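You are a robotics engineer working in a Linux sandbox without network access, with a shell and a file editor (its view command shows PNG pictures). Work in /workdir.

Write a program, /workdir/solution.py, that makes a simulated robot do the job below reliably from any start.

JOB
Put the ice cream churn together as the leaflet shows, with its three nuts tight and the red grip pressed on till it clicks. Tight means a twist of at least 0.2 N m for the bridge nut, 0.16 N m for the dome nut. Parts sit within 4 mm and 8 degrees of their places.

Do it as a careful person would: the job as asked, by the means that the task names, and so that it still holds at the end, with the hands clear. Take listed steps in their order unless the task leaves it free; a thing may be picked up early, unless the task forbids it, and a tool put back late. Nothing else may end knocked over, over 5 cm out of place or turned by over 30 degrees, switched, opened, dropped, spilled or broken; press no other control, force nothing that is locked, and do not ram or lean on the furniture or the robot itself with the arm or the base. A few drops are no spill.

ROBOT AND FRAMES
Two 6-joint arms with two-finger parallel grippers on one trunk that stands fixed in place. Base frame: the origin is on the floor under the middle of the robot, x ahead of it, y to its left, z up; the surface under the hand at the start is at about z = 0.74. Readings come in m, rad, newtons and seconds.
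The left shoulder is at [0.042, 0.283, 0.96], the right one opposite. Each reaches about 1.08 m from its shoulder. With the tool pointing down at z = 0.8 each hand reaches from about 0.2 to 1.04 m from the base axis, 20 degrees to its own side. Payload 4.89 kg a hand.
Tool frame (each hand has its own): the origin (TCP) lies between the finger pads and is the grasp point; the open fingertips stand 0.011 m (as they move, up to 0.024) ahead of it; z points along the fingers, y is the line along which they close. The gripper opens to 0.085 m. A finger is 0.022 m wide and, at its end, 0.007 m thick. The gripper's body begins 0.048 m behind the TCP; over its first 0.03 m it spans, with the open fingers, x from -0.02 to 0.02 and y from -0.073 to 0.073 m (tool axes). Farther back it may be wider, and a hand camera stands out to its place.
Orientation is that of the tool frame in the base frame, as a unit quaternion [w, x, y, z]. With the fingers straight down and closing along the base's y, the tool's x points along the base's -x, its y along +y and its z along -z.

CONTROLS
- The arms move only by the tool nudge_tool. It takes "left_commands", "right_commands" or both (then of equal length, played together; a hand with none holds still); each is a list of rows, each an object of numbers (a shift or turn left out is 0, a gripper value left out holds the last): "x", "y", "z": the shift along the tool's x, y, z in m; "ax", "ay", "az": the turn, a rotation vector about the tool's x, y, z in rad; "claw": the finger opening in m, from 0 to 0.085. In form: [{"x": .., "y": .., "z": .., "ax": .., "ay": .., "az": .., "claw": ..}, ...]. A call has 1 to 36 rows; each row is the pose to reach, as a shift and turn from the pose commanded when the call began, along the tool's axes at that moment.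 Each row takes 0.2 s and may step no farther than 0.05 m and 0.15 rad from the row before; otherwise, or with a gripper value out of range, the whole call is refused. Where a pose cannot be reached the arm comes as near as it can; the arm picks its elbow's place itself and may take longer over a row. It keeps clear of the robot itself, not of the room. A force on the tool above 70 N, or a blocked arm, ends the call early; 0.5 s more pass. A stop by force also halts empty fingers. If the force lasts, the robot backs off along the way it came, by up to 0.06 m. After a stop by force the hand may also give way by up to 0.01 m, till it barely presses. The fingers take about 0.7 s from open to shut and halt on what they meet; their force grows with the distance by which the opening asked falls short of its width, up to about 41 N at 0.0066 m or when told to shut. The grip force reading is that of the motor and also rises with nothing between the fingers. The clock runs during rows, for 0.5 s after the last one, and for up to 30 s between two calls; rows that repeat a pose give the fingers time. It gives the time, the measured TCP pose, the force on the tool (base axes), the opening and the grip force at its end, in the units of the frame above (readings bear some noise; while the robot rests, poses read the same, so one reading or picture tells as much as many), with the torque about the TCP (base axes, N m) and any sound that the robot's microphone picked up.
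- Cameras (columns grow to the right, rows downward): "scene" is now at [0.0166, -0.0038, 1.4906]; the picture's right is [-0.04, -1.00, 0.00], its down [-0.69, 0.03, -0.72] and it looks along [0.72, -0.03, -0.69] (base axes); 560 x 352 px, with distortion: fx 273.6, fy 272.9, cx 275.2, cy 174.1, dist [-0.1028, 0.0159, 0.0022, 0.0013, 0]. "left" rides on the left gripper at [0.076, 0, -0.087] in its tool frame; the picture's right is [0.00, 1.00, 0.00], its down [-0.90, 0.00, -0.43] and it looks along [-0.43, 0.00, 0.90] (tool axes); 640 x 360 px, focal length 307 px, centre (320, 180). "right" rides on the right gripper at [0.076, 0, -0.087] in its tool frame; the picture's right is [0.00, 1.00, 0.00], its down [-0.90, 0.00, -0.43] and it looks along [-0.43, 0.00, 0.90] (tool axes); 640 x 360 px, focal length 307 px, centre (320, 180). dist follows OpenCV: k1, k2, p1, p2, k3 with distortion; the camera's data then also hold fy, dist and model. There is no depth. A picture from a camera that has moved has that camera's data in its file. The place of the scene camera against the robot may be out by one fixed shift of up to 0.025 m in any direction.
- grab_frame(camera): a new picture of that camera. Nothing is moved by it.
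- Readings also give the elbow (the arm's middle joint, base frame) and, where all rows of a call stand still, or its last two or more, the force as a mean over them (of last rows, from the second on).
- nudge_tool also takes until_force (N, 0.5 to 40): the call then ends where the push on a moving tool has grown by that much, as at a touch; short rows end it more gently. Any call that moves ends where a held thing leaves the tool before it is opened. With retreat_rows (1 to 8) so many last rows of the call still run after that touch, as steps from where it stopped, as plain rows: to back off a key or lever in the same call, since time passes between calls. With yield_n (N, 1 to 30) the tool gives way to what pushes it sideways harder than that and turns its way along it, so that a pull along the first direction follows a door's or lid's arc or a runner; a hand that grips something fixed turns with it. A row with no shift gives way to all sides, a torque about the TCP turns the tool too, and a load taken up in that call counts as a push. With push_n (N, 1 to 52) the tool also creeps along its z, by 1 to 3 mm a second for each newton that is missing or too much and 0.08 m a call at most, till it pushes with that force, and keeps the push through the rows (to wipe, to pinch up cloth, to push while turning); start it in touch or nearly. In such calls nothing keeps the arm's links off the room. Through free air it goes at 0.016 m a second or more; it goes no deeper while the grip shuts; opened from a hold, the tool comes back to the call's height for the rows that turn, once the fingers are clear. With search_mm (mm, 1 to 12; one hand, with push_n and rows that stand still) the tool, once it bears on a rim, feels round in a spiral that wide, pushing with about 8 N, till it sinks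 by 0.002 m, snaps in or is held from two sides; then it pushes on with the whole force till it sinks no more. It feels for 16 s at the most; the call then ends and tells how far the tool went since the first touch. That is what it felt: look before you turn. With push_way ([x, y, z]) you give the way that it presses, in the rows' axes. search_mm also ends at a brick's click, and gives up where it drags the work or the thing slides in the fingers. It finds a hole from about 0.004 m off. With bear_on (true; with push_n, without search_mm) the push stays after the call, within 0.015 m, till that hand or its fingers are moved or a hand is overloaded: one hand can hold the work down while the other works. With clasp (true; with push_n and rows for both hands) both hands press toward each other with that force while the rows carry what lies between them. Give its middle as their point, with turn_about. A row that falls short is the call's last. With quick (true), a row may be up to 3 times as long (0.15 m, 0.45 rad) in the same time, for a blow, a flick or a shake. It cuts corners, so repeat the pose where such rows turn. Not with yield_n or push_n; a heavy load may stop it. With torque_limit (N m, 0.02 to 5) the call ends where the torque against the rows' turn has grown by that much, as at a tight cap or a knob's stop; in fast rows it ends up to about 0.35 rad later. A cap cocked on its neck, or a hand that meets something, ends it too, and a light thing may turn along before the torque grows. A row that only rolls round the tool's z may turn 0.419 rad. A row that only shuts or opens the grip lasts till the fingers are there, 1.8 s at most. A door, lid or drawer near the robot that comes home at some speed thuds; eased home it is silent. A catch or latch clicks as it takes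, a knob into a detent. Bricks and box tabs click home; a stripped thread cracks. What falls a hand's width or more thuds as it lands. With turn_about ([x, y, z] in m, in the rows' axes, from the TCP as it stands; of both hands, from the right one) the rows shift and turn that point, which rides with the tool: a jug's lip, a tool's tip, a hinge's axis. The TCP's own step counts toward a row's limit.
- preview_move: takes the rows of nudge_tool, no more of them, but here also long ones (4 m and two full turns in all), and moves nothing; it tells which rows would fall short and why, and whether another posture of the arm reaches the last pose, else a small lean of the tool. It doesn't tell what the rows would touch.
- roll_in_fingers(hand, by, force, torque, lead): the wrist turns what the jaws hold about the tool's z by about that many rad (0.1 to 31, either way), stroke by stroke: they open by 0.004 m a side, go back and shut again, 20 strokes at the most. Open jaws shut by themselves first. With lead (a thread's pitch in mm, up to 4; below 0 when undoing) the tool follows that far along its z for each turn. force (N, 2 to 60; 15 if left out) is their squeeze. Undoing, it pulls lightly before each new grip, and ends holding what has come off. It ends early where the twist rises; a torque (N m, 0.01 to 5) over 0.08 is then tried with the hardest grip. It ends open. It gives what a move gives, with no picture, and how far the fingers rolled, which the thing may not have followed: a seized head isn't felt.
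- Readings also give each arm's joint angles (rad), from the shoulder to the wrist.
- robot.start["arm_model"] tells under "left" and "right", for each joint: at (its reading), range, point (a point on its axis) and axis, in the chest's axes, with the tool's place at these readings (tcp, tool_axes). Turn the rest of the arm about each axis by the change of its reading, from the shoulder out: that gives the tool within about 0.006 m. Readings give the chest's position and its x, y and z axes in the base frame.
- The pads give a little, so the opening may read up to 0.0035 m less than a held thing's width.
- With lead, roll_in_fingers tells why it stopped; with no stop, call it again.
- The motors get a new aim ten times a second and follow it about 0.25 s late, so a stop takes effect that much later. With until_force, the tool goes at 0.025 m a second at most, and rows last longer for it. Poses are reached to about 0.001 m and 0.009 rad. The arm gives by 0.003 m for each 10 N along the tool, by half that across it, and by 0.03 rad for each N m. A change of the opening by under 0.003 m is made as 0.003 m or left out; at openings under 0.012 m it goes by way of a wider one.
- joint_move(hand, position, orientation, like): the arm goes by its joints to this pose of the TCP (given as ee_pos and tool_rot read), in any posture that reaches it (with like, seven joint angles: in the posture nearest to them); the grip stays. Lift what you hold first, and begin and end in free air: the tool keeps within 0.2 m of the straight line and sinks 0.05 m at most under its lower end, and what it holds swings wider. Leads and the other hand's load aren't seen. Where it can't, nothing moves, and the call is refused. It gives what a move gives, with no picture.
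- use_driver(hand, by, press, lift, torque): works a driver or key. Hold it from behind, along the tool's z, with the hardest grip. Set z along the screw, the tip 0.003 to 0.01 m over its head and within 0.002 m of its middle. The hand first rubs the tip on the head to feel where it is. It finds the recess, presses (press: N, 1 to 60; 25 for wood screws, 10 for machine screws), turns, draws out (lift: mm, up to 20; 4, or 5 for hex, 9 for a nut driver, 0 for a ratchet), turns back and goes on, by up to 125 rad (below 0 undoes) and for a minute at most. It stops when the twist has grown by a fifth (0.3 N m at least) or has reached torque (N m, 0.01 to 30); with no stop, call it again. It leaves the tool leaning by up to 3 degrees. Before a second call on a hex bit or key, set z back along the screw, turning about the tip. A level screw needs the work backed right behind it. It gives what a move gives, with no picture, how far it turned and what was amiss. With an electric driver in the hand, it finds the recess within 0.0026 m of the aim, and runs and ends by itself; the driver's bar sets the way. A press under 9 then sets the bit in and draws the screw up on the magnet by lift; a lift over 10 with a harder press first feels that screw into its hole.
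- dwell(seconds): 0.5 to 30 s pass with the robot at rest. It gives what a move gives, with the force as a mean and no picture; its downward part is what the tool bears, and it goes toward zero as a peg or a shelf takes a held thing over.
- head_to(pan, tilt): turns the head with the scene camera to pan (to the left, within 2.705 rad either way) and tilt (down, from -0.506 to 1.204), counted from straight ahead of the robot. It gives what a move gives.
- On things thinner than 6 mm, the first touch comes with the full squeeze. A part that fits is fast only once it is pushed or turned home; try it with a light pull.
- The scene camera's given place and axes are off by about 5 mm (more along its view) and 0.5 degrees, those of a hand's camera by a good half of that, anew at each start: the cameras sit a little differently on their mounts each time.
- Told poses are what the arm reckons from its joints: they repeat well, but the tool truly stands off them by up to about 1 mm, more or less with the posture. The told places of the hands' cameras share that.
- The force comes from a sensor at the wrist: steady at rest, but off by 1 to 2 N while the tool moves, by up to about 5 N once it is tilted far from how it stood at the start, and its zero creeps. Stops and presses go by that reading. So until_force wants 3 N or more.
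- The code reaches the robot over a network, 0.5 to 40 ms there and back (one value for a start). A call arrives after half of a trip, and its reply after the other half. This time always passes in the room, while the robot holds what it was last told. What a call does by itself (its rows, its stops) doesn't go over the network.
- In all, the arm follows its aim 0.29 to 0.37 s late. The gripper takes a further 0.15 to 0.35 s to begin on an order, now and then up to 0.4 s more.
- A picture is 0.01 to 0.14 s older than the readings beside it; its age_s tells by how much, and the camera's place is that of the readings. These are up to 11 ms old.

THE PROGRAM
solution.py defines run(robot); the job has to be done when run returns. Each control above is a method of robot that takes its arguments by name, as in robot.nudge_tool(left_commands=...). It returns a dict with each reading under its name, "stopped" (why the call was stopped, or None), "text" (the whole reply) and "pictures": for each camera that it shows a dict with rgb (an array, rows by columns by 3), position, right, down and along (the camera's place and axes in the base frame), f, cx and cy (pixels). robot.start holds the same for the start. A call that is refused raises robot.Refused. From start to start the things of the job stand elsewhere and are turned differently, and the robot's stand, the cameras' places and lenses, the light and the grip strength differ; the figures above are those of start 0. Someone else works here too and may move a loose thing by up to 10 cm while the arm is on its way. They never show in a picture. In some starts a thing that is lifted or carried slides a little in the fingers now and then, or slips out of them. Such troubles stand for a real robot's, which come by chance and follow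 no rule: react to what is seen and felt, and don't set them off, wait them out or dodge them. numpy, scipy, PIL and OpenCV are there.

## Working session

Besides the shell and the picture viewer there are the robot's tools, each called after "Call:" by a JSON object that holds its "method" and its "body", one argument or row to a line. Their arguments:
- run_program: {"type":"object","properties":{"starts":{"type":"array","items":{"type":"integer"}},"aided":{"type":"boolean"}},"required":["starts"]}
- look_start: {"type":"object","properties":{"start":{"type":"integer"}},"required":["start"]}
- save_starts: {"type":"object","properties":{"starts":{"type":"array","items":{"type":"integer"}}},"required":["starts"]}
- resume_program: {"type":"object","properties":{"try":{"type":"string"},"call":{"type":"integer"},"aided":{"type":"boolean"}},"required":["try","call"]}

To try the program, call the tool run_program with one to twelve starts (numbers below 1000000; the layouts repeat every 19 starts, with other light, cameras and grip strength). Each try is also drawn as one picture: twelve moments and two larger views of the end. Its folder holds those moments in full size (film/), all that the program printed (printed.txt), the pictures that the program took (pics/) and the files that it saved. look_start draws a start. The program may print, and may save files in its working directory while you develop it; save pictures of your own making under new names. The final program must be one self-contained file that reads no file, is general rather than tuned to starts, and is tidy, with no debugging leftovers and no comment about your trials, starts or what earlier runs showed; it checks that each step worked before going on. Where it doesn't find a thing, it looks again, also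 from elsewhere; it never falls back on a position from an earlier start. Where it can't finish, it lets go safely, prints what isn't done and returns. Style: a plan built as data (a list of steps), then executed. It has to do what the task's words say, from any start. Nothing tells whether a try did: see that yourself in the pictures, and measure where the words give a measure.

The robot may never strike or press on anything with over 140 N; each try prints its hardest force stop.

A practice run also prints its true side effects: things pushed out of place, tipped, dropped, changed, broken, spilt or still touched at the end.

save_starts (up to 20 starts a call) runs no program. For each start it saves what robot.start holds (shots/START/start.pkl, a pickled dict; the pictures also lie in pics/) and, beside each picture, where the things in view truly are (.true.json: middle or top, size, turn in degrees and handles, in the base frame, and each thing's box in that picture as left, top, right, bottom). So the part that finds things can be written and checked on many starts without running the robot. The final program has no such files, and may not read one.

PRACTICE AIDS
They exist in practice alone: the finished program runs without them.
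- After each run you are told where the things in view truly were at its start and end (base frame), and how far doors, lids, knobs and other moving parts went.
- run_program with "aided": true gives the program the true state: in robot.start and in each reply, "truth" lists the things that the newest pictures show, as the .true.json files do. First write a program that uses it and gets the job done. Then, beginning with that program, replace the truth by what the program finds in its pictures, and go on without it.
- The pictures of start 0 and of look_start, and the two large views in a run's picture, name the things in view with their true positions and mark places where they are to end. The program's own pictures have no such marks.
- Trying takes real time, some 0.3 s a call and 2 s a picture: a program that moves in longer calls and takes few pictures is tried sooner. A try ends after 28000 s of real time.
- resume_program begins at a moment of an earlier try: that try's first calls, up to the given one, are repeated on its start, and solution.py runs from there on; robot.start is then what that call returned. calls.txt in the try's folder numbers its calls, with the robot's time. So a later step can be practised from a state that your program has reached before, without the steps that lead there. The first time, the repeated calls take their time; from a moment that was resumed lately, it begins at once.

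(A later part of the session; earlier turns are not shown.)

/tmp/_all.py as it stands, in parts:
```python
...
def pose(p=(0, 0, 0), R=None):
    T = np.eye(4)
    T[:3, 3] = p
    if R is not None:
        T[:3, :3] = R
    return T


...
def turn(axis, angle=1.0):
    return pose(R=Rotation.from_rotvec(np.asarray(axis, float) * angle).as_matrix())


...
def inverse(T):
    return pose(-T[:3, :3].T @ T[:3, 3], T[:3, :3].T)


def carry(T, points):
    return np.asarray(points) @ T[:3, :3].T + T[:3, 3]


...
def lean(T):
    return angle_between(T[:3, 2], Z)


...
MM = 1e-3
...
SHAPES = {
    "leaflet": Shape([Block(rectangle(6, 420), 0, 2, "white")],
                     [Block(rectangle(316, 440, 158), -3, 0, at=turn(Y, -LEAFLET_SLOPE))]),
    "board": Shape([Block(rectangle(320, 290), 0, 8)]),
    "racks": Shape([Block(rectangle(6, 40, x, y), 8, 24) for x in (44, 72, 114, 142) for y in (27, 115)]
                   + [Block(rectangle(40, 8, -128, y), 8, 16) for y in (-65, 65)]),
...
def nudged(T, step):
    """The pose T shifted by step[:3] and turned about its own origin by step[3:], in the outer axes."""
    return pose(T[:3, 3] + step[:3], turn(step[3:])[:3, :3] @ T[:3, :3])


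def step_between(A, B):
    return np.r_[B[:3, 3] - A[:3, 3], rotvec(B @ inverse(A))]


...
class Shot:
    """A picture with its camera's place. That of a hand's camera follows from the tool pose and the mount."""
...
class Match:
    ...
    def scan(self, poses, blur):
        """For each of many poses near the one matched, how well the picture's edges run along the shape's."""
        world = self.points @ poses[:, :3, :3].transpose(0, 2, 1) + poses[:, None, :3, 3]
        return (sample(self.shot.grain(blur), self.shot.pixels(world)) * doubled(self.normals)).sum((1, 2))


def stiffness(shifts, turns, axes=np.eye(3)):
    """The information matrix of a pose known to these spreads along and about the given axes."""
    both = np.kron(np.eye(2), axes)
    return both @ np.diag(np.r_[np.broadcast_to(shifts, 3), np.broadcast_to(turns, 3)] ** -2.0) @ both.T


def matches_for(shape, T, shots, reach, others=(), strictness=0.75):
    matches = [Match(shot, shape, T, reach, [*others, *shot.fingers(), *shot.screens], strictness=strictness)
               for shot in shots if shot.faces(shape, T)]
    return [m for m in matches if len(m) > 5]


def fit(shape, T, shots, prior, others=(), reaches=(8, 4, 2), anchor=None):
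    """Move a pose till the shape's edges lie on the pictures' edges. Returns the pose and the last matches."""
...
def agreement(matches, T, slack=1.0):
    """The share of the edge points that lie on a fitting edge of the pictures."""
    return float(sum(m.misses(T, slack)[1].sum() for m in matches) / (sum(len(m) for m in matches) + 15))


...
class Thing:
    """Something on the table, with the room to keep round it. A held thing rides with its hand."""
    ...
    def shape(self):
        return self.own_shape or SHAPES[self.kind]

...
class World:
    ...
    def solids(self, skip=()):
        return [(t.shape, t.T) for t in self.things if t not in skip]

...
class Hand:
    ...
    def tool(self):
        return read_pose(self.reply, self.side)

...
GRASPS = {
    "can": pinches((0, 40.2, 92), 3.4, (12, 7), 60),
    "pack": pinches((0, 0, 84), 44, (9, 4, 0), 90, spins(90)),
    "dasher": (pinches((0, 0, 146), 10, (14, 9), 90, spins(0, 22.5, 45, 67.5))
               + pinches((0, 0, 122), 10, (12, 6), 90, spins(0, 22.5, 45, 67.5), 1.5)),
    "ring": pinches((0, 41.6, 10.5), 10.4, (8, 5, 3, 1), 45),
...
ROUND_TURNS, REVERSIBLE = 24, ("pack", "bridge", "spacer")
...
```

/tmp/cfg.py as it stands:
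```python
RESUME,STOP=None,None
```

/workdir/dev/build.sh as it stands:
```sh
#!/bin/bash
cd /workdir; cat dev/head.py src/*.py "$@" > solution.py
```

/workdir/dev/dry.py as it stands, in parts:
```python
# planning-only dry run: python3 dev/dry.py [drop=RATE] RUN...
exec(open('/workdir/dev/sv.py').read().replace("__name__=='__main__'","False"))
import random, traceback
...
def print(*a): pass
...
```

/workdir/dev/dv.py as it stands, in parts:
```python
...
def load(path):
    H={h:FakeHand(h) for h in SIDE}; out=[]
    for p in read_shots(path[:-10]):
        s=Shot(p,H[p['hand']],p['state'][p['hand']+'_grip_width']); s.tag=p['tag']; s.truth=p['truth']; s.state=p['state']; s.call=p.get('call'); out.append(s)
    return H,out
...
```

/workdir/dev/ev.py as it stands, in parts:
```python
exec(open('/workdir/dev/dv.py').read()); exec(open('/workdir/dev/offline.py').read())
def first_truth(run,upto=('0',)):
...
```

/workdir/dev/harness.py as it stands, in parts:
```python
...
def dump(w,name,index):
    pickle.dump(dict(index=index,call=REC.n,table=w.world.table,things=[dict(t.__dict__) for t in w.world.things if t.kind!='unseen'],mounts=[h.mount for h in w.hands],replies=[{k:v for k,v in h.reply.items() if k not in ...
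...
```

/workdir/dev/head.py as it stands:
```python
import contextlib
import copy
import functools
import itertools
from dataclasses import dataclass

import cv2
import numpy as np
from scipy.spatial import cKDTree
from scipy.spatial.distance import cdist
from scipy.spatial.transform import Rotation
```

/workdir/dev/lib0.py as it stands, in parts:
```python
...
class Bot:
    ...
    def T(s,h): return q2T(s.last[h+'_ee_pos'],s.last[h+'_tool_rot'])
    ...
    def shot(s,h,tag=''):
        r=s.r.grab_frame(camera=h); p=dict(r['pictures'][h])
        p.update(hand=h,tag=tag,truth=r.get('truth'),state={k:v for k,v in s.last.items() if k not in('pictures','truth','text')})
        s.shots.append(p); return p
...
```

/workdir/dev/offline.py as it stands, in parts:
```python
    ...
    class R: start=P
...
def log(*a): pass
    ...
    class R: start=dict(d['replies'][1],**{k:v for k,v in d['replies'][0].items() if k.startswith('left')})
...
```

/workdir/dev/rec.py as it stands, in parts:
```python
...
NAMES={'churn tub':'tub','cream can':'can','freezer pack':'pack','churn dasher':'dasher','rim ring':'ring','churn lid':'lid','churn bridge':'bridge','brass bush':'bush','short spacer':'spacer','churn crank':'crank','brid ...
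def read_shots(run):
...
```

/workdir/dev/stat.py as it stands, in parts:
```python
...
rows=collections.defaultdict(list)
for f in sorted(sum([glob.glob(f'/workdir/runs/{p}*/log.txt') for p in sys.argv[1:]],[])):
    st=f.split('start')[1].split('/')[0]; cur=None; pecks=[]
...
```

Call:
{"method": "save_starts", "body": {
  "starts": [59,78,97,116]
}}

```text
shots/59: start.pkl, pics/000_scene.true.json, pics/000_right.true.json, pics/000_left.true.json
shots/78: start.pkl, pics/000_scene.true.json, pics/000_right.true.json, pics/000_left.true.json
shots/97: start.pkl, pics/000_scene.true.json, pics/000_right.true.json, pics/000_left.true.json
shots/116: start.pkl, pics/000_scene.true.json, pics/000_right.true.json, pics/000_left.true.json
```

```bash
cd /workdir; export OMP_NUM_THREADS=1 OPENBLAS_NUM_THREADS=1; cat > dev/hd.py <<'EOF'
exec(open('/workdir/dev/dv.py').read()); exec(open('/workdir/dev/offline.py').read())
import re
INV={v:k for k,v in NAMES.items()}
def build():
    out=[]
    for run in sorted(glob.glob('runs/01[46]_*')):
        name=os.path.basename(run)
        if not os.path.exists(run+'/state3.pkl'): continue
        S=read_shots(name); mounts=pickle.load(open(run+'/state3.pkl','rb'))['mounts']; cnt={}
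        for l in open(run+'/log.txt'):
            m=re.match(r'\[(\d+)\] == (\d+)',l)
            if m: step=int(m[2])
            m=re.match(r'\[(\d+)\] hold (\w+) ',l)
            if not m or step<2: continue
            p=[p for p in S if p['call']<=int(m[1])][-1]; kind=m[2]
            t=[t for t in p['truth'] if t['name']==INV[kind]]
            if not t: continue
            t=min(t,key=lambda t:np.linalg.norm(np.subtract(t['centre'],p['state'][p['hand']+'_ee_pos'])))
            if min(t['tilt'],180-t['tilt'])>1 or (t['tilt']>90 and kind not in REVERSIBLE): continue
            cnt[step]=cnt.get(step,0)+1
            if cnt[step]>2 or not os.path.exists(run+'/state%d.pkl'%step): continue
            st=pickle.load(open(run+'/state%d.pkl'%step,'rb'))
            out.append(dict(run=name,call=int(m[1]),kind=kind,t=t,pic={k:v for k,v in p.items() if k!='truth'},mount=mounts[p['hand']=='right'],things=[(s['kind'],s['T']) for s in st['things'] if s['fitted'] or s['kind']=='tub']))
    pickle.dump(out,open('/tmp/hd.pkl','wb')); return out
D=pickle.load(open('/tmp/hd.pkl','rb')) if os.path.exists('/tmp/hd.pkl') else build()
class H:
    def __init__(s,d):
        p=d['pic']; s.side=p['hand']; s.mount=d['mount']; s.shot=Shot(p,s,p['state'][s.side+'_grip_width']); s.tool=s.shot.tool; s.random=np.random.default_rng(0)
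        s.world=World(); s.world.things=[Thing(k,T) for k,T in d['things']]; sh=SHAPES[d['kind']]
        yaw=np.radians(d['t']['yaw']); 
        def at(a): R=turn(Z,a); return pose(np.array(d['t']['centre'])-R[:3,:3]@sh.centre,R[:3,:3])
        s.true=at(yaw); s.load=Thing(d['kind'],s.true); s.truehold=inverse(s.tool)@s.true
def trial(d,slip,fn,gain=0.):
    h=H(d); rnd=np.random.default_rng(d['call']); pads=np.array([0,0,.015]); down=h.tool[:3,:3].T@-Z
    e=rnd.normal(size=6)*(.7*MM,.3*MM,.8*MM,.01,.012,.01)
    if slip==1: e[:3]-=down*(1,0,1)*rnd.uniform(3,6)*MM
    if slip==2: e[4]+=rnd.choice((-1,1))*rnd.uniform(.08,.2)
    h.hold=nudged(pose(pads),e)@pose(-pads)@h.truehold
    fn(h,[h.shot,h.shot],gain); T=h.tool@h.hold
    return np.hypot(*(T[:2,3]-h.true[:2,3]))*1e3,(carry(T,h.load.shape.centre)-d['t']['centre'])[2]*1e3,np.degrees(lean(T))
def report(fn,kinds=None,slips=(0,1,2),n=14):
    for k in kinds or GRASPS:
        ds=[d for d in D if d['kind']==k]; ds=ds[::max(1,len(ds)//n)]; row=[]
        for slip in slips:
            a=np.array([trial(d,slip,fn) for d in ds]); q=lambda v:'%.1f/%.1f'%(np.median(v),np.max(v))
            row.append('xy %s z %+.1f±%.1f tilt %s'%(q(a[:,0]),a[:,1].mean(),a[:,1].std(),q(a[:,2])))
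        print('%-7s%2d | '%(k,len(ds))+' | '.join(row),flush=True)
if __name__=='__main__' and sys.argv[0].endswith('hd.py'): report(check_hold,sys.argv[1:])
EOF
time python3 dev/hd.py
```

```text
can    27 | xy 1.1/2.8 z -0.1±0.4 tilt 0.3/1.4 | xy 1.1/2.7 z -0.1±0.4 tilt 0.3/1.4 | xy 1.1/2.8 z -0.2±0.4 tilt 0.3/1.4
pack   15 | xy 1.5/10.9 z -0.8±1.5 tilt 0.6/7.9 | xy 1.4/7.8 z -0.2±1.2 tilt 0.7/6.2 | xy 1.3/15.3 z -0.4±1.1 tilt 0.7/11.2
dasher 20 | xy 0.9/13.7 z -0.2±1.3 tilt 0.2/1.0 | xy 1.0/2.5 z +0.6±0.6 tilt 0.2/0.7 | xy 0.9/33.6 z -0.6±2.7 tilt 0.3/19.5
ring   18 | xy 0.8/1.7 z -0.1±0.5 tilt 0.5/1.1 | xy 0.8/1.7 z -0.1±0.5 tilt 0.5/1.0 | xy 0.8/1.7 z -0.1±0.5 tilt 0.5/1.0
lid    16 | xy 0.7/1.5 z -0.2±0.5 tilt 0.5/1.9 | xy 0.7/1.5 z -0.2±0.6 tilt 0.5/2.9 | xy 0.7/1.5 z -0.2±0.5 tilt 0.5/1.9
bridge 15 | xy 0.9/1.8 z -0.7±0.7 tilt 1.0/1.8 | xy 0.9/2.0 z -0.6±0.6 tilt 1.1/1.8 | xy 0.6/2.1 z -0.6±0.6 tilt 1.1/1.7
nut    16 | xy 1.1/2.2 z -0.3±0.9 tilt 1.2/3.0 | xy 1.1/2.2 z -0.1±0.8 tilt 1.1/3.1 | xy 1.1/2.1 z -0.2±0.9 tilt 1.3/3.0
bush    9 | xy 1.8/3.0 z -0.7±0.8 tilt 1.7/5.0 | xy 1.7/2.9 z -0.5±0.9 tilt 2.2/4.6 | xy 1.8/3.0 z -0.8±1.0 tilt 1.6/4.6
spacer  6 | xy 2.1/2.5 z -1.0±1.2 tilt 2.5/4.3 | xy 1.7/2.5 z -1.0±1.1 tilt 2.5/2.9 | xy 1.7/2.6 z -1.0±1.1 tilt 2.7/3.4
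crank   9 | xy 6.6/9.1 z -5.9±4.7 tilt 24.6/36.5 | xy 6.0/9.5 z -5.5±6.5 tilt 26.1/33.9 | xy 6.0/9.5 z -6.2±5.7 tilt 22.6/37.1
dome   10 | xy 0.7/2.1 z +0.9±0.8 tilt 3.2/7.2 | xy 0.7/4.3 z +1.9±2.0 tilt 4.5/30.3 | xy 0.6/4.3 z +1.8±2.0 tilt 4.2/30.5Traceback (most recent call last):
  File "/workdir/dev/hd.py", line 48, in <module>
    if __name__=='__main__' and sys.argv[0].endswith('hd.py'): report(check_hold,sys.argv[1:])
                                                               ~~~~~~^^^^^^^^^^^^^^^^^^^^^^^^^
  File "/workdir/dev/hd.py", line 46, in report
    row.append('xy %s z %+.1f±%.1f tilt %s'%(q(a[:,0]),a[:,1].mean(),a[:,1].std(),q(a[:,2])))
                                               ~^^^^^
IndexError: too many indices for array: array is 1-dimensional, but 2 were indexed

real	5m25.511s
user	5m17.332s
sys	0m5.697s
```

```bash
cd /workdir; export OMP_NUM_THREADS=1 OPENBLAS_NUM_THREADS=1; cat > /tmp/t.py <<'EOF'
exec(open('/workdir/dev/hd.py').read())
OUT=[]
def variant(hand,shots,gain):
    riding = [copy.copy(shot) for shot in shots[:1]]
    for shot in riding:
        shot.screens = [(shape, inverse(shot.tool) @ T) for shape, T in hand.world.solids([hand.load])]
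        shot.tool = np.eye(4)
    shape, pads = hand.load.shape, np.array([0, 0, 0.015])
    lever = np.eye(6); lever[:3, 3:] = np.cross(np.eye(3), hand.hold[:3, 3] - pads)
    P=lambda a,b: lever.T@stiffness(a,b)@lever
    matches, guesses = matches_for(shape, hand.hold, riding, 1.5, strictness=0.3), [hand.hold]
    for scale in (1, 2, 4):
        slips = hand.random.normal(size=(1500, 6)) * (1.5 * MM * scale, 0.5 * MM, 1.5 * MM * scale, 0.04, 0.05 * scale, 0.03)
        poses = np.array([nudged(pose(pads), slip) for slip in slips]) @ pose(-pads) @ hand.hold
        guesses += list(poses[np.argsort(-sum((match.scan(poses, 1.5) for match in matches), np.zeros(len(poses))))[:2]])
    res={}
    def go(name,prior,gs):
        r=[]
        for g in gs:
            T,f=fit(shape,g,riding,prior,(),(4,2,1.5),hand.hold); W=hand.tool@T
            r.append((agreement(f,T),lever@step_between(hand.hold,T),np.hypot(*(W[:2,3]-hand.true[:2,3]))*1e3,(carry(W,shape.centre)-carry(hand.true,shape.centre))[2]*1e3,np.degrees(lean(W))))
        res[name]=r
    go('t1',P((.001,.0005,.001),(.012,.015,.012)),guesses[:1])
    go('t2',P((.0005,.0003,.0005),(.006,.007,.006)),guesses[:1])
    go('t3',P((.0003,.0002,.0003),(.004,.004,.004)),guesses[:1])
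    go('loose',P((0.003, 0.0007, 0.003), (0.04, 0.1, 0.04)),guesses)
    go('mid',P((0.0015, 0.0004, 0.0015), (0.012, 0.04, 0.012)),guesses)
    go('slide',P((0.002, 0.0004, 0.002), (0.008, 0.01, 0.008)),guesses[:5])
    OUT[-1]['res']=res
for k in sys.argv[2:]:
    ds=[d for d in D if d['kind']==k]; ds=ds[::max(1,len(ds)//(26 if k=='pack' else 9))]
    for slip in (0,1,2):
        for d in ds: OUT.append(dict(kind=k,slip=slip,run=d['run'],call=d['call'])); trial(d,slip,variant)
pickle.dump(OUT,open(sys.argv[1],'wb'))
EOF
(python3 /tmp/t.py /tmp/o1.pkl pack dasher bridge can & python3 /tmp/t.py /tmp/o2.pkl dome bush spacer nut ring lid; wait)
cat > /tmp/u.py <<'EOF'
import pickle,numpy as np
O=pickle.load(open('/tmp/o1.pkl','rb'))+pickle.load(open('/tmp/o2.pkl','rb'))
def show(name,rule):
    print(name)
    for k in ('pack','dasher','bridge','can','dome','bush','spacer','nut','ring','lid'):
        row=[]
        for slip in (0,1,2):
            a=np.array([rule(o['res'])[2:] for o in O if o['kind']==k and o['slip']==slip]); row.append('%.1f/%4.1f z%.1f t%.1f/%4.1f'%(np.mean(a[:,0]),a[:,0].max(),np.sqrt((a[:,1]**2).mean()),np.mean(a[:,2]),a[:,2].max()))
        print('  %-7s'%k,' | '.join(row))
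best=lambda r: max(r,key=lambda x:x[0])
if __name__=='__main__':
  for n in ('t1','t2','t3'): show(n,lambda r:r[n][0])
  show('mid',lambda r:best(r['mid']))
EOF
python3 /tmp/u.py
```

```text
t1
  pack    1.2/ 2.7 z0.8 t0.6/ 1.7 | 1.5/ 3.1 z4.0 t0.8/ 2.0 | 10.0/18.0 z0.9 t7.1/12.2
  dasher  1.1/ 3.3 z0.7 t0.4/ 1.4 | 1.7/ 5.0 z3.2 t0.7/ 2.0 | 20.9/30.1 z1.1 t8.5/12.8
  bridge  0.8/ 1.7 z0.8 t0.7/ 1.5 | 0.8/ 1.6 z1.8 t0.8/ 2.2 | 1.5/ 2.9 z1.0 t5.6/10.4
  can     0.9/ 2.2 z0.7 t0.5/ 1.3 | 0.9/ 2.1 z2.6 t0.5/ 1.4 | 6.9/17.6 z1.0 t4.6/10.5
  dome    0.8/ 1.8 z1.0 t0.7/ 1.4 | 0.9/ 1.6 z3.6 t0.6/ 1.4 | 1.2/ 2.5 z1.0 t6.8/10.8
  bush    1.4/ 2.6 z0.9 t0.8/ 1.2 | 1.7/ 2.3 z2.4 t1.6/ 3.1 | 2.4/ 4.1 z1.6 t6.7/11.2
  spacer  1.2/ 2.2 z1.0 t1.3/ 2.0 | 1.0/ 2.3 z3.8 t1.4/ 2.6 | 1.9/ 4.0 z1.1 t6.2/ 9.1
  nut     0.9/ 1.8 z0.7 t0.7/ 1.1 | 1.1/ 2.5 z4.1 t0.9/ 1.7 | 2.2/ 3.5 z1.0 t5.9/11.2
  ring    0.7/ 1.4 z0.6 t0.7/ 1.1 | 0.9/ 2.1 z3.8 t1.5/ 2.2 | 1.8/ 3.8 z0.7 t7.3/ 9.8
  lid     0.7/ 1.5 z0.6 t0.5/ 1.6 | 0.7/ 1.3 z1.3 t1.0/ 2.8 | 2.0/ 4.1 z1.4 t7.0/11.4
t2
  pack    1.2/ 2.8 z0.6 t0.5/ 1.7 | 1.6/ 3.2 z4.6 t0.7/ 1.8 | 11.9/18.1 z0.7 t8.2/12.3
  dasher  1.2/ 3.1 z0.5 t0.5/ 1.3 | 1.8/ 3.3 z3.8 t0.7/ 1.3 | 21.9/29.5 z0.9 t8.9/12.6
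  bridge  0.7/ 1.3 z0.5 t0.5/ 1.4 | 0.9/ 1.6 z3.4 t0.9/ 2.1 | 1.2/ 2.0 z0.9 t7.9/10.9
  can     0.9/ 2.0 z0.7 t0.4/ 1.0 | 1.0/ 2.9 z3.4 t0.5/ 0.9 | 8.9/18.2 z1.2 t5.9/11.2
  dome    0.7/ 1.6 z0.9 t0.6/ 1.4 | 0.9/ 2.0 z4.2 t0.7/ 1.4 | 1.4/ 2.4 z0.8 t7.5/11.3
  bush    1.3/ 2.2 z0.7 t0.8/ 1.5 | 1.3/ 2.2 z3.2 t0.7/ 1.4 | 2.2/ 4.2 z1.1 t8.1/11.7
  spacer  0.9/ 1.9 z0.5 t1.0/ 1.8 | 1.0/ 1.9 z4.2 t1.1/ 1.8 | 2.0/ 3.0 z0.8 t8.0/10.1
  nut     0.8/ 1.7 z0.7 t0.9/ 1.3 | 1.2/ 2.1 z4.8 t0.9/ 1.6 | 2.3/ 3.6 z0.7 t7.3/12.0
  ring    0.7/ 1.3 z0.6 t0.6/ 1.0 | 1.0/ 1.9 z3.9 t1.2/ 2.1 | 1.9/ 3.9 z0.7 t7.9/ 9.8
  lid     0.7/ 1.4 z0.5 t0.5/ 0.9 | 0.8/ 1.4 z3.4 t1.0/ 2.1 | 2.5/ 4.3 z1.0 t8.2/11.6
t3
  pack    1.2/ 2.8 z0.6 t0.6/ 1.7 | 1.7/ 3.2 z4.6 t0.7/ 1.8 | 12.3/18.2 z0.8 t8.4/12.4
  dasher  1.2/ 1.9 z0.5 t0.5/ 1.1 | 1.6/ 3.4 z4.1 t0.7/ 1.5 | 22.0/29.3 z1.0 t8.9/12.5
  bridge  0.7/ 1.1 z0.4 t0.6/ 1.3 | 0.6/ 1.1 z4.2 t0.9/ 1.6 | 1.1/ 1.9 z0.6 t8.1/11.1
  can     1.1/ 2.3 z0.7 t0.4/ 0.7 | 1.2/ 2.9 z3.8 t0.8/ 1.1 | 9.7/18.1 z1.2 t6.3/11.2
  dome    0.6/ 1.2 z0.8 t0.6/ 1.4 | 0.9/ 1.6 z4.3 t0.6/ 1.4 | 1.7/ 2.4 z0.6 t7.6/11.4
  bush    1.2/ 1.9 z0.8 t0.9/ 1.7 | 1.1/ 2.3 z3.6 t0.9/ 1.7 | 2.0/ 4.1 z1.1 t8.2/11.8
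  spacer  0.7/ 1.5 z0.5 t1.0/ 1.8 | 0.8/ 1.7 z4.3 t1.1/ 1.8 | 2.0/ 3.0 z0.7 t8.1/ 9.9
  nut     0.7/ 1.7 z0.6 t0.9/ 1.4 | 1.0/ 1.9 z5.0 t0.9/ 1.4 | 2.2/ 3.6 z0.6 t7.4/12.1
  ring    0.7/ 1.6 z0.6 t0.6/ 1.0 | 1.0/ 2.1 z4.0 t1.1/ 1.9 | 2.0/ 4.0 z0.6 t8.1/10.0
  lid     0.6/ 1.4 z0.6 t0.7/ 1.7 | 0.9/ 1.6 z4.2 t0.9/ 1.9 | 2.8/ 4.4 z0.8 t8.4/11.6
mid
  pack    1.2/ 2.8 z1.3 t0.8/ 2.1 | 1.4/ 4.1 z1.0 t0.9/ 4.2 | 4.8/18.5 z1.0 t3.3/11.4
  dasher  1.0/ 2.0 z0.8 t0.3/ 0.7 | 1.1/ 2.1 z1.5 t0.3/ 0.6 | 1.0/ 2.1 z0.7 t0.3/ 0.8
  bridge  0.9/ 1.8 z0.9 t0.8/ 1.5 | 1.1/ 5.5 z0.7 t0.7/ 1.5 | 0.9/ 2.0 z0.9 t0.8/ 1.8
  can     1.1/ 2.7 z0.4 t0.5/ 1.4 | 1.1/ 2.7 z0.4 t0.5/ 1.3 | 1.1/ 2.7 z0.4 t0.5/ 1.4
  dome    0.8/ 1.9 z1.1 t1.8/ 4.6 | 1.1/ 1.8 z1.5 t1.4/ 4.4 | 0.9/ 1.8 z1.1 t3.9/ 7.8
  bush    1.3/ 2.8 z1.0 t1.8/ 4.2 | 1.2/ 2.0 z1.0 t1.5/ 4.3 | 1.5/ 3.1 z1.3 t1.8/ 3.7
  spacer  1.2/ 2.5 z1.0 t2.7/ 4.0 | 1.0/ 2.1 z0.9 t2.0/ 3.3 | 1.5/ 2.6 z1.2 t2.9/ 3.8
  nut     0.9/ 1.8 z0.8 t1.0/ 1.4 | 1.3/ 2.5 z1.4 t1.1/ 2.3 | 1.3/ 2.3 z0.8 t2.5/ 4.8
  ring    0.7/ 1.3 z0.6 t0.7/ 1.1 | 0.7/ 1.4 z0.7 t0.7/ 1.2 | 0.7/ 1.4 z0.7 t0.7/ 1.1
  lid     0.7/ 1.5 z0.6 t0.6/ 1.8 | 0.7/ 1.4 z0.6 t0.5/ 1.7 | 0.7/ 1.5 z0.6 t0.5/ 1.7
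```

```bash
cd /workdir; ls; wc -l src/*; cat dev/go.sh
```

```text
dev
old
pics
runs
shots
solution.py
src
start0
v
    83 src/10_geometry.py
   195 src/20_solids.py
    69 src/25_parts.py
   126 src/30_arm.py
   282 src/40_vision.py
   344 src/50_world.py
   206 src/60_find.py
    43 src/70_survey.py
   243 src/75_look.py
   161 src/80_grasp.py
    37 src/82_tub.py
   147 src/85_work.py
    63 src/86_crank.py
   343 src/87_steps.py
    78 src/90_plan.py
  2420 total
#!/bin/bash
# go.sh [resume state file or -] [stop]
cd /workdir; python3 -c "
import sys,pickle
r=sys.argv[1] if len(sys.argv)>1 and sys.argv[1]!='-' else None
open('/tmp/cfg.py','w').write('RESUME,STOP=%r,%r\n'%(r and '/workdir/'+r,int(sys.argv[2]) if len(sys.argv)>2 else None))
if r: print('call',pickle.load(open(r,'rb'))['call'])" "$@"
dev/build.sh /tmp/cfg.py dev/rec.py dev/harness.py; python3 -c "import runpy;runpy.run_path('solution.py')"; python3 -m pyflakes solution.py 2>/dev/null | head
```

```bash
cd /workdir; cat src/10_geometry* src/20_solids* src/25_parts*
```

```text
# ----------------------------------------------------------------------------- poses

X, Y, Z = np.eye(3)


def unit(v):
    v = np.asarray(v, float)
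    return v / np.maximum(np.linalg.norm(v, axis=-1, keepdims=True), 1e-12)


def pose(p=(0, 0, 0), R=None):
    T = np.eye(4)
    T[:3, 3] = p
    if R is not None:
        T[:3, :3] = R
    return T


def shift(x=0.0, y=0.0, z=0.0):
    return pose((x, y, z))


def turn(axis, angle=1.0):
    return pose(R=Rotation.from_rotvec(np.asarray(axis, float) * angle).as_matrix())


def frame(p, z, x):
    """The pose at p whose z axis is z and whose x axis comes nearest to x."""
    z = unit(z)
    y = unit(np.cross(z, x))
    return pose(p, np.column_stack([np.cross(y, z), y, z]))


def inverse(T):
    return pose(-T[:3, :3].T @ T[:3, 3], T[:3, :3].T)


def carry(T, points):
    return np.asarray(points) @ T[:3, :3].T + T[:3, 3]


def moved(T, by):
    return pose(T[:3, 3] + by, T[:3, :3])


def rotvec(T):
    return Rotation.from_matrix(T[:3, :3]).as_rotvec()


def blend(A, B, share):
    R = A[:3, :3] @ turn(rotvec(inverse(A) @ B), share)[:3, :3]
    return pose(A[:3, 3] + share * (B[:3, 3] - A[:3, 3]), R)


def apart(A, B):
    """Distance and angle between two poses."""
    return np.linalg.norm(A[:3, 3] - B[:3, 3]), np.linalg.norm(rotvec(inverse(A) @ B))


def angle_between(a, b):
    return float(np.arccos(np.clip(np.dot(unit(a), unit(b)), -1, 1)))


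def lean(T):
    return angle_between(T[:3, 2], Z)


def heading(T):
    return float(np.arctan2(T[1, 0], T[0, 0]))


def wrap(angle, period=2 * np.pi):
    return (angle + period / 2) % period - period / 2


def level(angle):
    return np.array([np.cos(angle), np.sin(angle), 0.0])


def first(pair):
    return pair[0]


# ----------------------------------------------------------------------------- solids

MM = 1e-3
EDGE_STEP = 1.0 * MM
CREASE = np.cos(np.radians(38))


def circle(radius, x=0.0, y=0.0, corners=24):
    a = np.arange(corners) * 2 * np.pi / corners
    return np.column_stack([x + radius * np.cos(a), y + radius * np.sin(a)])


def rectangle(length, width, x=0.0, y=0.0):
    return np.array([(-1, -1), (1, -1), (1, 1), (-1, 1)]) * (length / 2, width / 2) + (x, y)


def rounded(length, width, radius):
    corner = circle(radius, length / 2 - radius, width / 2 - radius, 12)[:4]
    half = np.vstack([corner, corner[::-1] * (-1, 1)])
    return np.vstack([half, -half])


def outward(corners):
    along = unit(np.roll(corners, -1, 0) - corners)
    return np.column_stack([along[:, 1], -along[:, 0]])


def polygon_distance(corners, normals, sides, points):
    """Signed distance of plane points from a polygon, taken from the given sides."""
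    a, run = corners[sides], (np.roll(corners, -1, 0) - corners)[sides]
    rel = points[:, None] - a
    share = np.clip((rel * run).sum(-1) / (run * run).sum(-1), 0, 1)
    gap = np.linalg.norm(rel - share[..., None] * run, axis=-1)
    side = (rel * normals[sides]).sum(-1)
    nearest = np.argmin(gap - 1e-4 * np.abs(side), axis=1)
    rows = np.arange(len(points))
    return np.where(side[rows, nearest] < 0, -1, 1) * gap[rows, nearest]


class Solid:
    """A rigid piece. Each of its edges is (start, end, normal of one face, normal of the other)."""

    def __init__(self, edges, paint, at):
        self.paint = paint
        self.at = np.eye(4) if at is None else at
        self.back = inverse(self.at)
        samples = []
        for start, end, one, other in edges:
            count = max(1, round(np.linalg.norm(end - start) / EDGE_STEP))
            points = start + np.outer((np.arange(count) + 0.5) / count, end - start)
            samples.append(np.hstack([points, np.tile(np.r_[unit(end - start), one, other], (count, 1))]))
        self.samples = np.vstack(samples).reshape(-1, 4, 3) @ self.at[:3, :3].T
        self.samples[:, 0] += self.at[:3, 3]
        self.centre = (self.samples[:, 0].min(0) + self.samples[:, 0].max(0)) / 2
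        self.radius = np.linalg.norm(self.samples[:, 0] - self.centre, axis=1).max() + EDGE_STEP


class Round(Solid):
    """A turned piece, from its section: (radius, height) in mm, counter-clockwise."""

    def __init__(self, section, paint=None, at=None):
        self.corners = np.array(section, float) * MM
        self.normals = outward(self.corners)
        self.ends = np.roll(self.corners, -1, 0)
        self.sides = np.flatnonzero(self.corners[:, 0] + self.ends[:, 0] > 0)
        count = int(np.clip(np.sqrt(self.corners[:, 0].max() / MM) * 9, 24, 64))
        spokes = circle(1, corners=count)
        faces = unit(spokes + np.roll(spokes, -1, 0))

        def spun(pair, spoke):
            return np.array([*(pair[0] * spoke), pair[1]])

        edges = []
        for i, (corner, normal) in enumerate(zip(self.corners, self.normals)):
            if corner[0] > 0:
                edges += [(spun(corner, spokes[k - 1]), spun(corner, spokes[k]), spun(normal, faces[k - 1]),
                           spun(self.normals[i - 1], faces[k - 1])) for k in range(count)]
            if i in self.sides and normal[0] > 0.2:
                edges += [(spun(corner, spokes[k]), spun(self.ends[i], spokes[k]), spun(normal, faces[k - 1]),
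                           spun(normal, faces[k])) for k in range(count)]
        super().__init__(edges, paint, at)

    def distance(self, points):
        p = carry(self.back, points)
        flat = np.column_stack([np.hypot(p[:, 0], p[:, 1]), p[:, 2]])
        return polygon_distance(self.corners, self.normals, self.sides, flat)

    def depth(self, eye, rays):
        o, d = carry(self.back, eye), rays @ self.back[:3, :3].T
        start, run, n = self.corners[self.sides], (self.ends - self.corners)[self.sides], self.normals[self.sides]
        k = (n * start).sum(1) - n[:, 1] * o[2]
        dz = d[:, 2:] * n[:, 1]
        a = (d[:, :2] ** 2).sum(1)[:, None] * n[:, 0] ** 2 - dz ** 2
        b = (d[:, :2] @ o[:2])[:, None] * n[:, 0] ** 2 + k * dz
        c = (o[:2] @ o[:2]) * n[:, 0] ** 2 - k ** 2
        best = np.full(len(d), np.inf)
        with np.errstate(invalid="ignore", divide="ignore"):
            root = np.sqrt(b * b - a * c + 1e-15)
            for t in ((-b - root) / a, (-b + root) / a):
                dr = np.hypot(o[0] + t * d[:, :1], o[1] + t * d[:, 1:2]) - start[:, 0]
                dh = o[2] + t * d[:, 2:] - start[:, 1]
                share = (dr * run[:, 0] + dh * run[:, 1]) / (run * run).sum(1)
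                on = (t > 0) & (share >= 0) & (share <= 1) & (np.abs(dr * n[:, 0] + dh * n[:, 1]) < 1e-4)
                best = np.minimum(best, np.where(on, t, np.inf).min(1))
        return best


class Block(Solid):
    """A convex outline (mm, counter-clockwise) drawn out from one height to another, with through holes."""

    def __init__(self, outline, low, high, paint=None, at=None, holes=(), end_edges=True):
        self.corners = np.array(outline, float) * MM
        self.normals = outward(self.corners)
        self.low, self.high = low * MM, high * MM
        edges = []
        for k, loop in enumerate([self.corners] + [np.array(hole)[::-1] * MM for hole in holes]):
            walls = np.column_stack([outward(loop), np.zeros(len(loop))])
            for i in range(len(loop)):
                for height, face in ((self.low, -Z), (self.high, Z)) * end_edges:
                    edges.append((np.r_[loop[i - 1], height], np.r_[loop[i], height], face, walls[i - 1]))
                if k == 0:
                    edges.append((np.r_[loop[i], self.low], np.r_[loop[i], self.high], walls[i - 1], walls[i]))
        super().__init__(edges, paint, at)

    def distance(self, points):
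        p = carry(self.back, points)
        side = polygon_distance(self.corners, self.normals, slice(None), p[:, :2])
        end = np.maximum(self.low - p[:, 2], p[:, 2] - self.high)
        return np.hypot(np.maximum(side, 0), np.maximum(end, 0)) + np.minimum(np.maximum(side, end), 0)

    def depth(self, eye, rays):
        o, d = carry(self.back, eye), rays @ self.back[:3, :3].T
        room = np.r_[((self.corners - o[:2]) * self.normals).sum(1), self.high - o[2], o[2] - self.low]
        rate = np.column_stack([d[:, :2] @ self.normals.T, d[:, 2], -d[:, 2]])
        t = room / np.where(np.abs(rate) < 1e-9, 1e-9, rate)
        enter = np.where(rate < -1e-9, t, -np.inf).max(1)
        leave = np.where(rate < -1e-9, np.inf, t).min(1)
        return np.where((enter < leave) & (enter > 0), enter, np.inf)


def rod(radius, low, high, paint=None, at=None):
    return Round([(0, low), (radius, low), (radius, high), (0, high)], paint, at)


def depth_of(solids, eye, rays):
    """How far each ray runs from the eye till it meets one of the solids."""
    best = np.full(len(rays), np.inf)
    for solid in solids:
        to = solid.centre - eye
        near = np.flatnonzero(to @ to - (rays @ to) ** 2 < solid.radius ** 2)
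        if len(near):
            best[near] = np.minimum(best[near], solid.depth(eye, rays[near]))
    return best


class Shape:
    """Solids that move as one. Those given as bulk hide and hinder, but their edges are not looked for."""

    def __init__(self, solids, bulk=()):
        self.solids = list(solids) + list(bulk)
        self.samples = np.vstack([s.samples for s in solids])
        self.paints = np.concatenate([np.full(len(s.samples), s.paint or "", "U8") for s in solids])
        self.sharp = (self.samples[:, 2] * self.samples[:, 3]).sum(1) < CREASE
        self.points = np.vstack([s.samples[:, 0] for s in self.solids])
        self.centre = (self.points.min(0) + self.points.max(0)) / 2
        self.radius = np.linalg.norm(self.points - self.centre, axis=1).max()
        cells = np.round(self.points / max(2.5 * MM, self.radius / 9)).astype(int)
        self.skin = self.points[np.unique(cells, axis=0, return_index=True)[1]]

    def distance(self, points, within=0.03):
        """Signed distance of points from the shape; exact where it is less than `within`."""
        best = np.full(len(points), within)
        for solid in self.solids:
            near = np.flatnonzero(((points - solid.centre) ** 2).sum(1) < (solid.radius + within) ** 2)
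            if len(near):
                best[near] = np.minimum(best[near], solid.distance(points[near]))
        return best

    def edges(self, eye, spacing):
        """Edge points seen from the eye: place, direction, way out of the shape, paint, whether on its outline."""
        to_eye = eye - self.samples[:, 0]
        front = (self.samples[:, 2:] * to_eye[:, None]).sum(-1) > 0
        rim = front[:, 0] != front[:, 1]
        rows = np.flatnonzero(rim | (self.sharp & front[:, 0]))
        seen_length = np.linalg.norm(np.cross(self.samples[rows, 1], unit(to_eye[rows])), axis=1) * EDGE_STEP
        rows = rows[np.diff(np.floor(np.cumsum(seen_length) / spacing), prepend=0) > 0]
        points, along = self.samples[rows, 0], self.samples[rows, 1]
        out = unit(self.samples[rows, 2] + self.samples[rows, 3])
        probe = points + 0.6 * MM * out - eye
        reach = np.linalg.norm(probe, axis=1)
        met = depth_of(self.solids, eye, probe / reach[:, None])
        keep = met > reach
        return points[keep], along[keep], out[keep], self.paints[rows][keep], (rim[rows] & np.isinf(met))[keep]


# ----------------------------------------------------------------------------- the churn's parts (mm; z up as fitted)

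TABLE, BOARD = 0.74, 0.748
TABLE_WIDTH, TABLE_DEPTH, LEAFLET_SLOPE = 1.2, 0.85, np.radians(64)
POST_SPAN, POST_TOP, TUB_FLOOR, POCKET_RADIUS, CRANK_THROW, SHAFT_TOP = 103, 140, 14, 60, 55, 176.5


def pocket_place(k, height=0.0):
    return turn(Z, np.pi / 4 + k * np.pi / 2) @ shift(0, POCKET_RADIUS * MM, height * MM)


def tub_shape():
    solids = [Round([(0, 0), (89.2, 0), (92, 85), (81.8, 85), (79, TUB_FLOOR), (0, TUB_FLOOR)])]
    for x in (-POST_SPAN, POST_SPAN):
        solids += [Block(rectangle(23.2, 22.4, x), 25, POST_TOP, "green"), rod(2.7, POST_TOP, 161, at=shift(x * MM))]
    solids += [Block(rectangle(52, 26), TUB_FLOOR, 40, at=pocket_place(k), holes=[rectangle(45.8, 19.8)]) for k in range(4)]
    solids += [Round([(43, TUB_FLOOR), (46, TUB_FLOOR), (46, 20), (43, 20)])]
    return Shape(solids)


def dasher_shape():
    upright = [turn(Z, a) @ turn(X, np.pi / 2) for a in (0, np.pi / 2)]
    paddles = [Block(rectangle(*size), -2, 2, "white", at) for at in upright
               for size in ((72, 10, 0, 20.5), (72, 10, 0, 78), (9, 47.5, 31.5, 49.25), (9, 47.5, -31.5, 49.25))]
    return Shape(paddles + [rod(5, 0, 157), Block(rectangle(6.8, 6.8), 157, 167.3), rod(2.5, 167.3, SHAFT_TOP)])


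def crank_shape():
    side = [(-65.2, -5), (-63.5, -8.5), (-60, -10), (7, -12.6), (11.2, -11), (12.9, -7.5)]
    plate = Block(side + [(x, -y) for x, y in side[::-1]], 0, 11.6, "green", holes=[rectangle(7.8, 7.8)])
    return Shape([plate, rod(3.2, 11.6, 33, at=shift(-CRANK_THROW * MM))])


def pack_shape(long=43.8, thin=17.8, high=94.8, radius=4.5):
    sizes, blocks = np.array([long, thin, high]), []
    for axes in (np.roll(np.eye(3), k, 1) for k in range(3)):
        a, b, c = sizes @ axes
        blocks.append(Block(rounded(a, b, radius), radius - c / 2, c / 2 - radius, "blue", pose((0, 0, high / 2 * MM), axes),
                            end_edges=False))
    return Shape(blocks)


SHAPES = {
    "leaflet": Shape([Block(rectangle(6, 420), 0, 2, "white")],
                     [Block(rectangle(316, 440, 158), -3, 0, at=turn(Y, -LEAFLET_SLOPE))]),
    "board": Shape([Block(rectangle(320, 290), 0, 8)]),
    "racks": Shape([Block(rectangle(6, 40, x, y), 8, 24) for x in (44, 72, 114, 142) for y in (27, 115)]
                   + [Block(rectangle(40, 8, -128, y), 8, 16) for y in (-65, 65)]),
    "holders": Shape([Round([(5.5, 8), (12, 8), (12, 22), (5.5, 22)], at=shift(0.108, 0.1)),
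                      rod(4.5, 8, 18, at=shift(-0.015, 0.1))]),
    "tub": tub_shape(),
    "can": Shape([Round([(0, 0), (40.3, 0), (42.1, 2), (42.1, 100), (40.4, 100), (40.4, 4), (10.5, 4), (10.5, 13),
                         (5.8, 13), (5.8, 4), (0, 4)])]),
    "pack": pack_shape(),
    "dasher": dasher_shape(),
    "ring": Shape([Round([(42.7, 0), (46.9, 0), (46.9, 12), (38.5, 12), (38.5, 9), (42.7, 9)], "orange")]),
    "lid": Shape([Round([(5.5, 0), (37, 0), (37, 6.5), (45, 6.5), (45, 9), (13.7, 9), (13.7, 24.3), (5.5, 24.3)], "white")]),
    "bridge": Shape([Block(rectangle(233.6, 33.7), 0, 9.8, "green",
                           holes=[circle(8.4), circle(3.8, POST_SPAN), circle(3.8, -POST_SPAN)])]),
    "nut": Shape([Round([(3, 0), (7, 0), (7, 7.4), (13.6, 7.4), (13.25, 17.8), (3, 17.8)], "dark")]),
    "bush": Shape([Round([(5.3, 0), (7.6, 0), (7.6, 8), (12.7, 8), (12.85, 19.6), (5.3, 19.6)], "brass")]),
    "spacer": Shape([Round([(5.4, 0), (10.35, 0), (10.35, 11), (5.4, 11)], "green")]),
    "crank": crank_shape(),
    "dome": Shape([Round([(3, 0), (11.7, 0), (11.7, 9.5), (11.4, 9.5), (10.2, 14), (6.3, 18), (0, 19.8), (0, 10), (3, 10)],
                         "brass")]),
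    "grip": Shape([Round([(3.8, 0), (10.9, 0), (10.9, 18), (11.8, 33.7), (9, 39.6), (0, 39.6), (0, 24), (3.8, 24)], "red")]),
}
```

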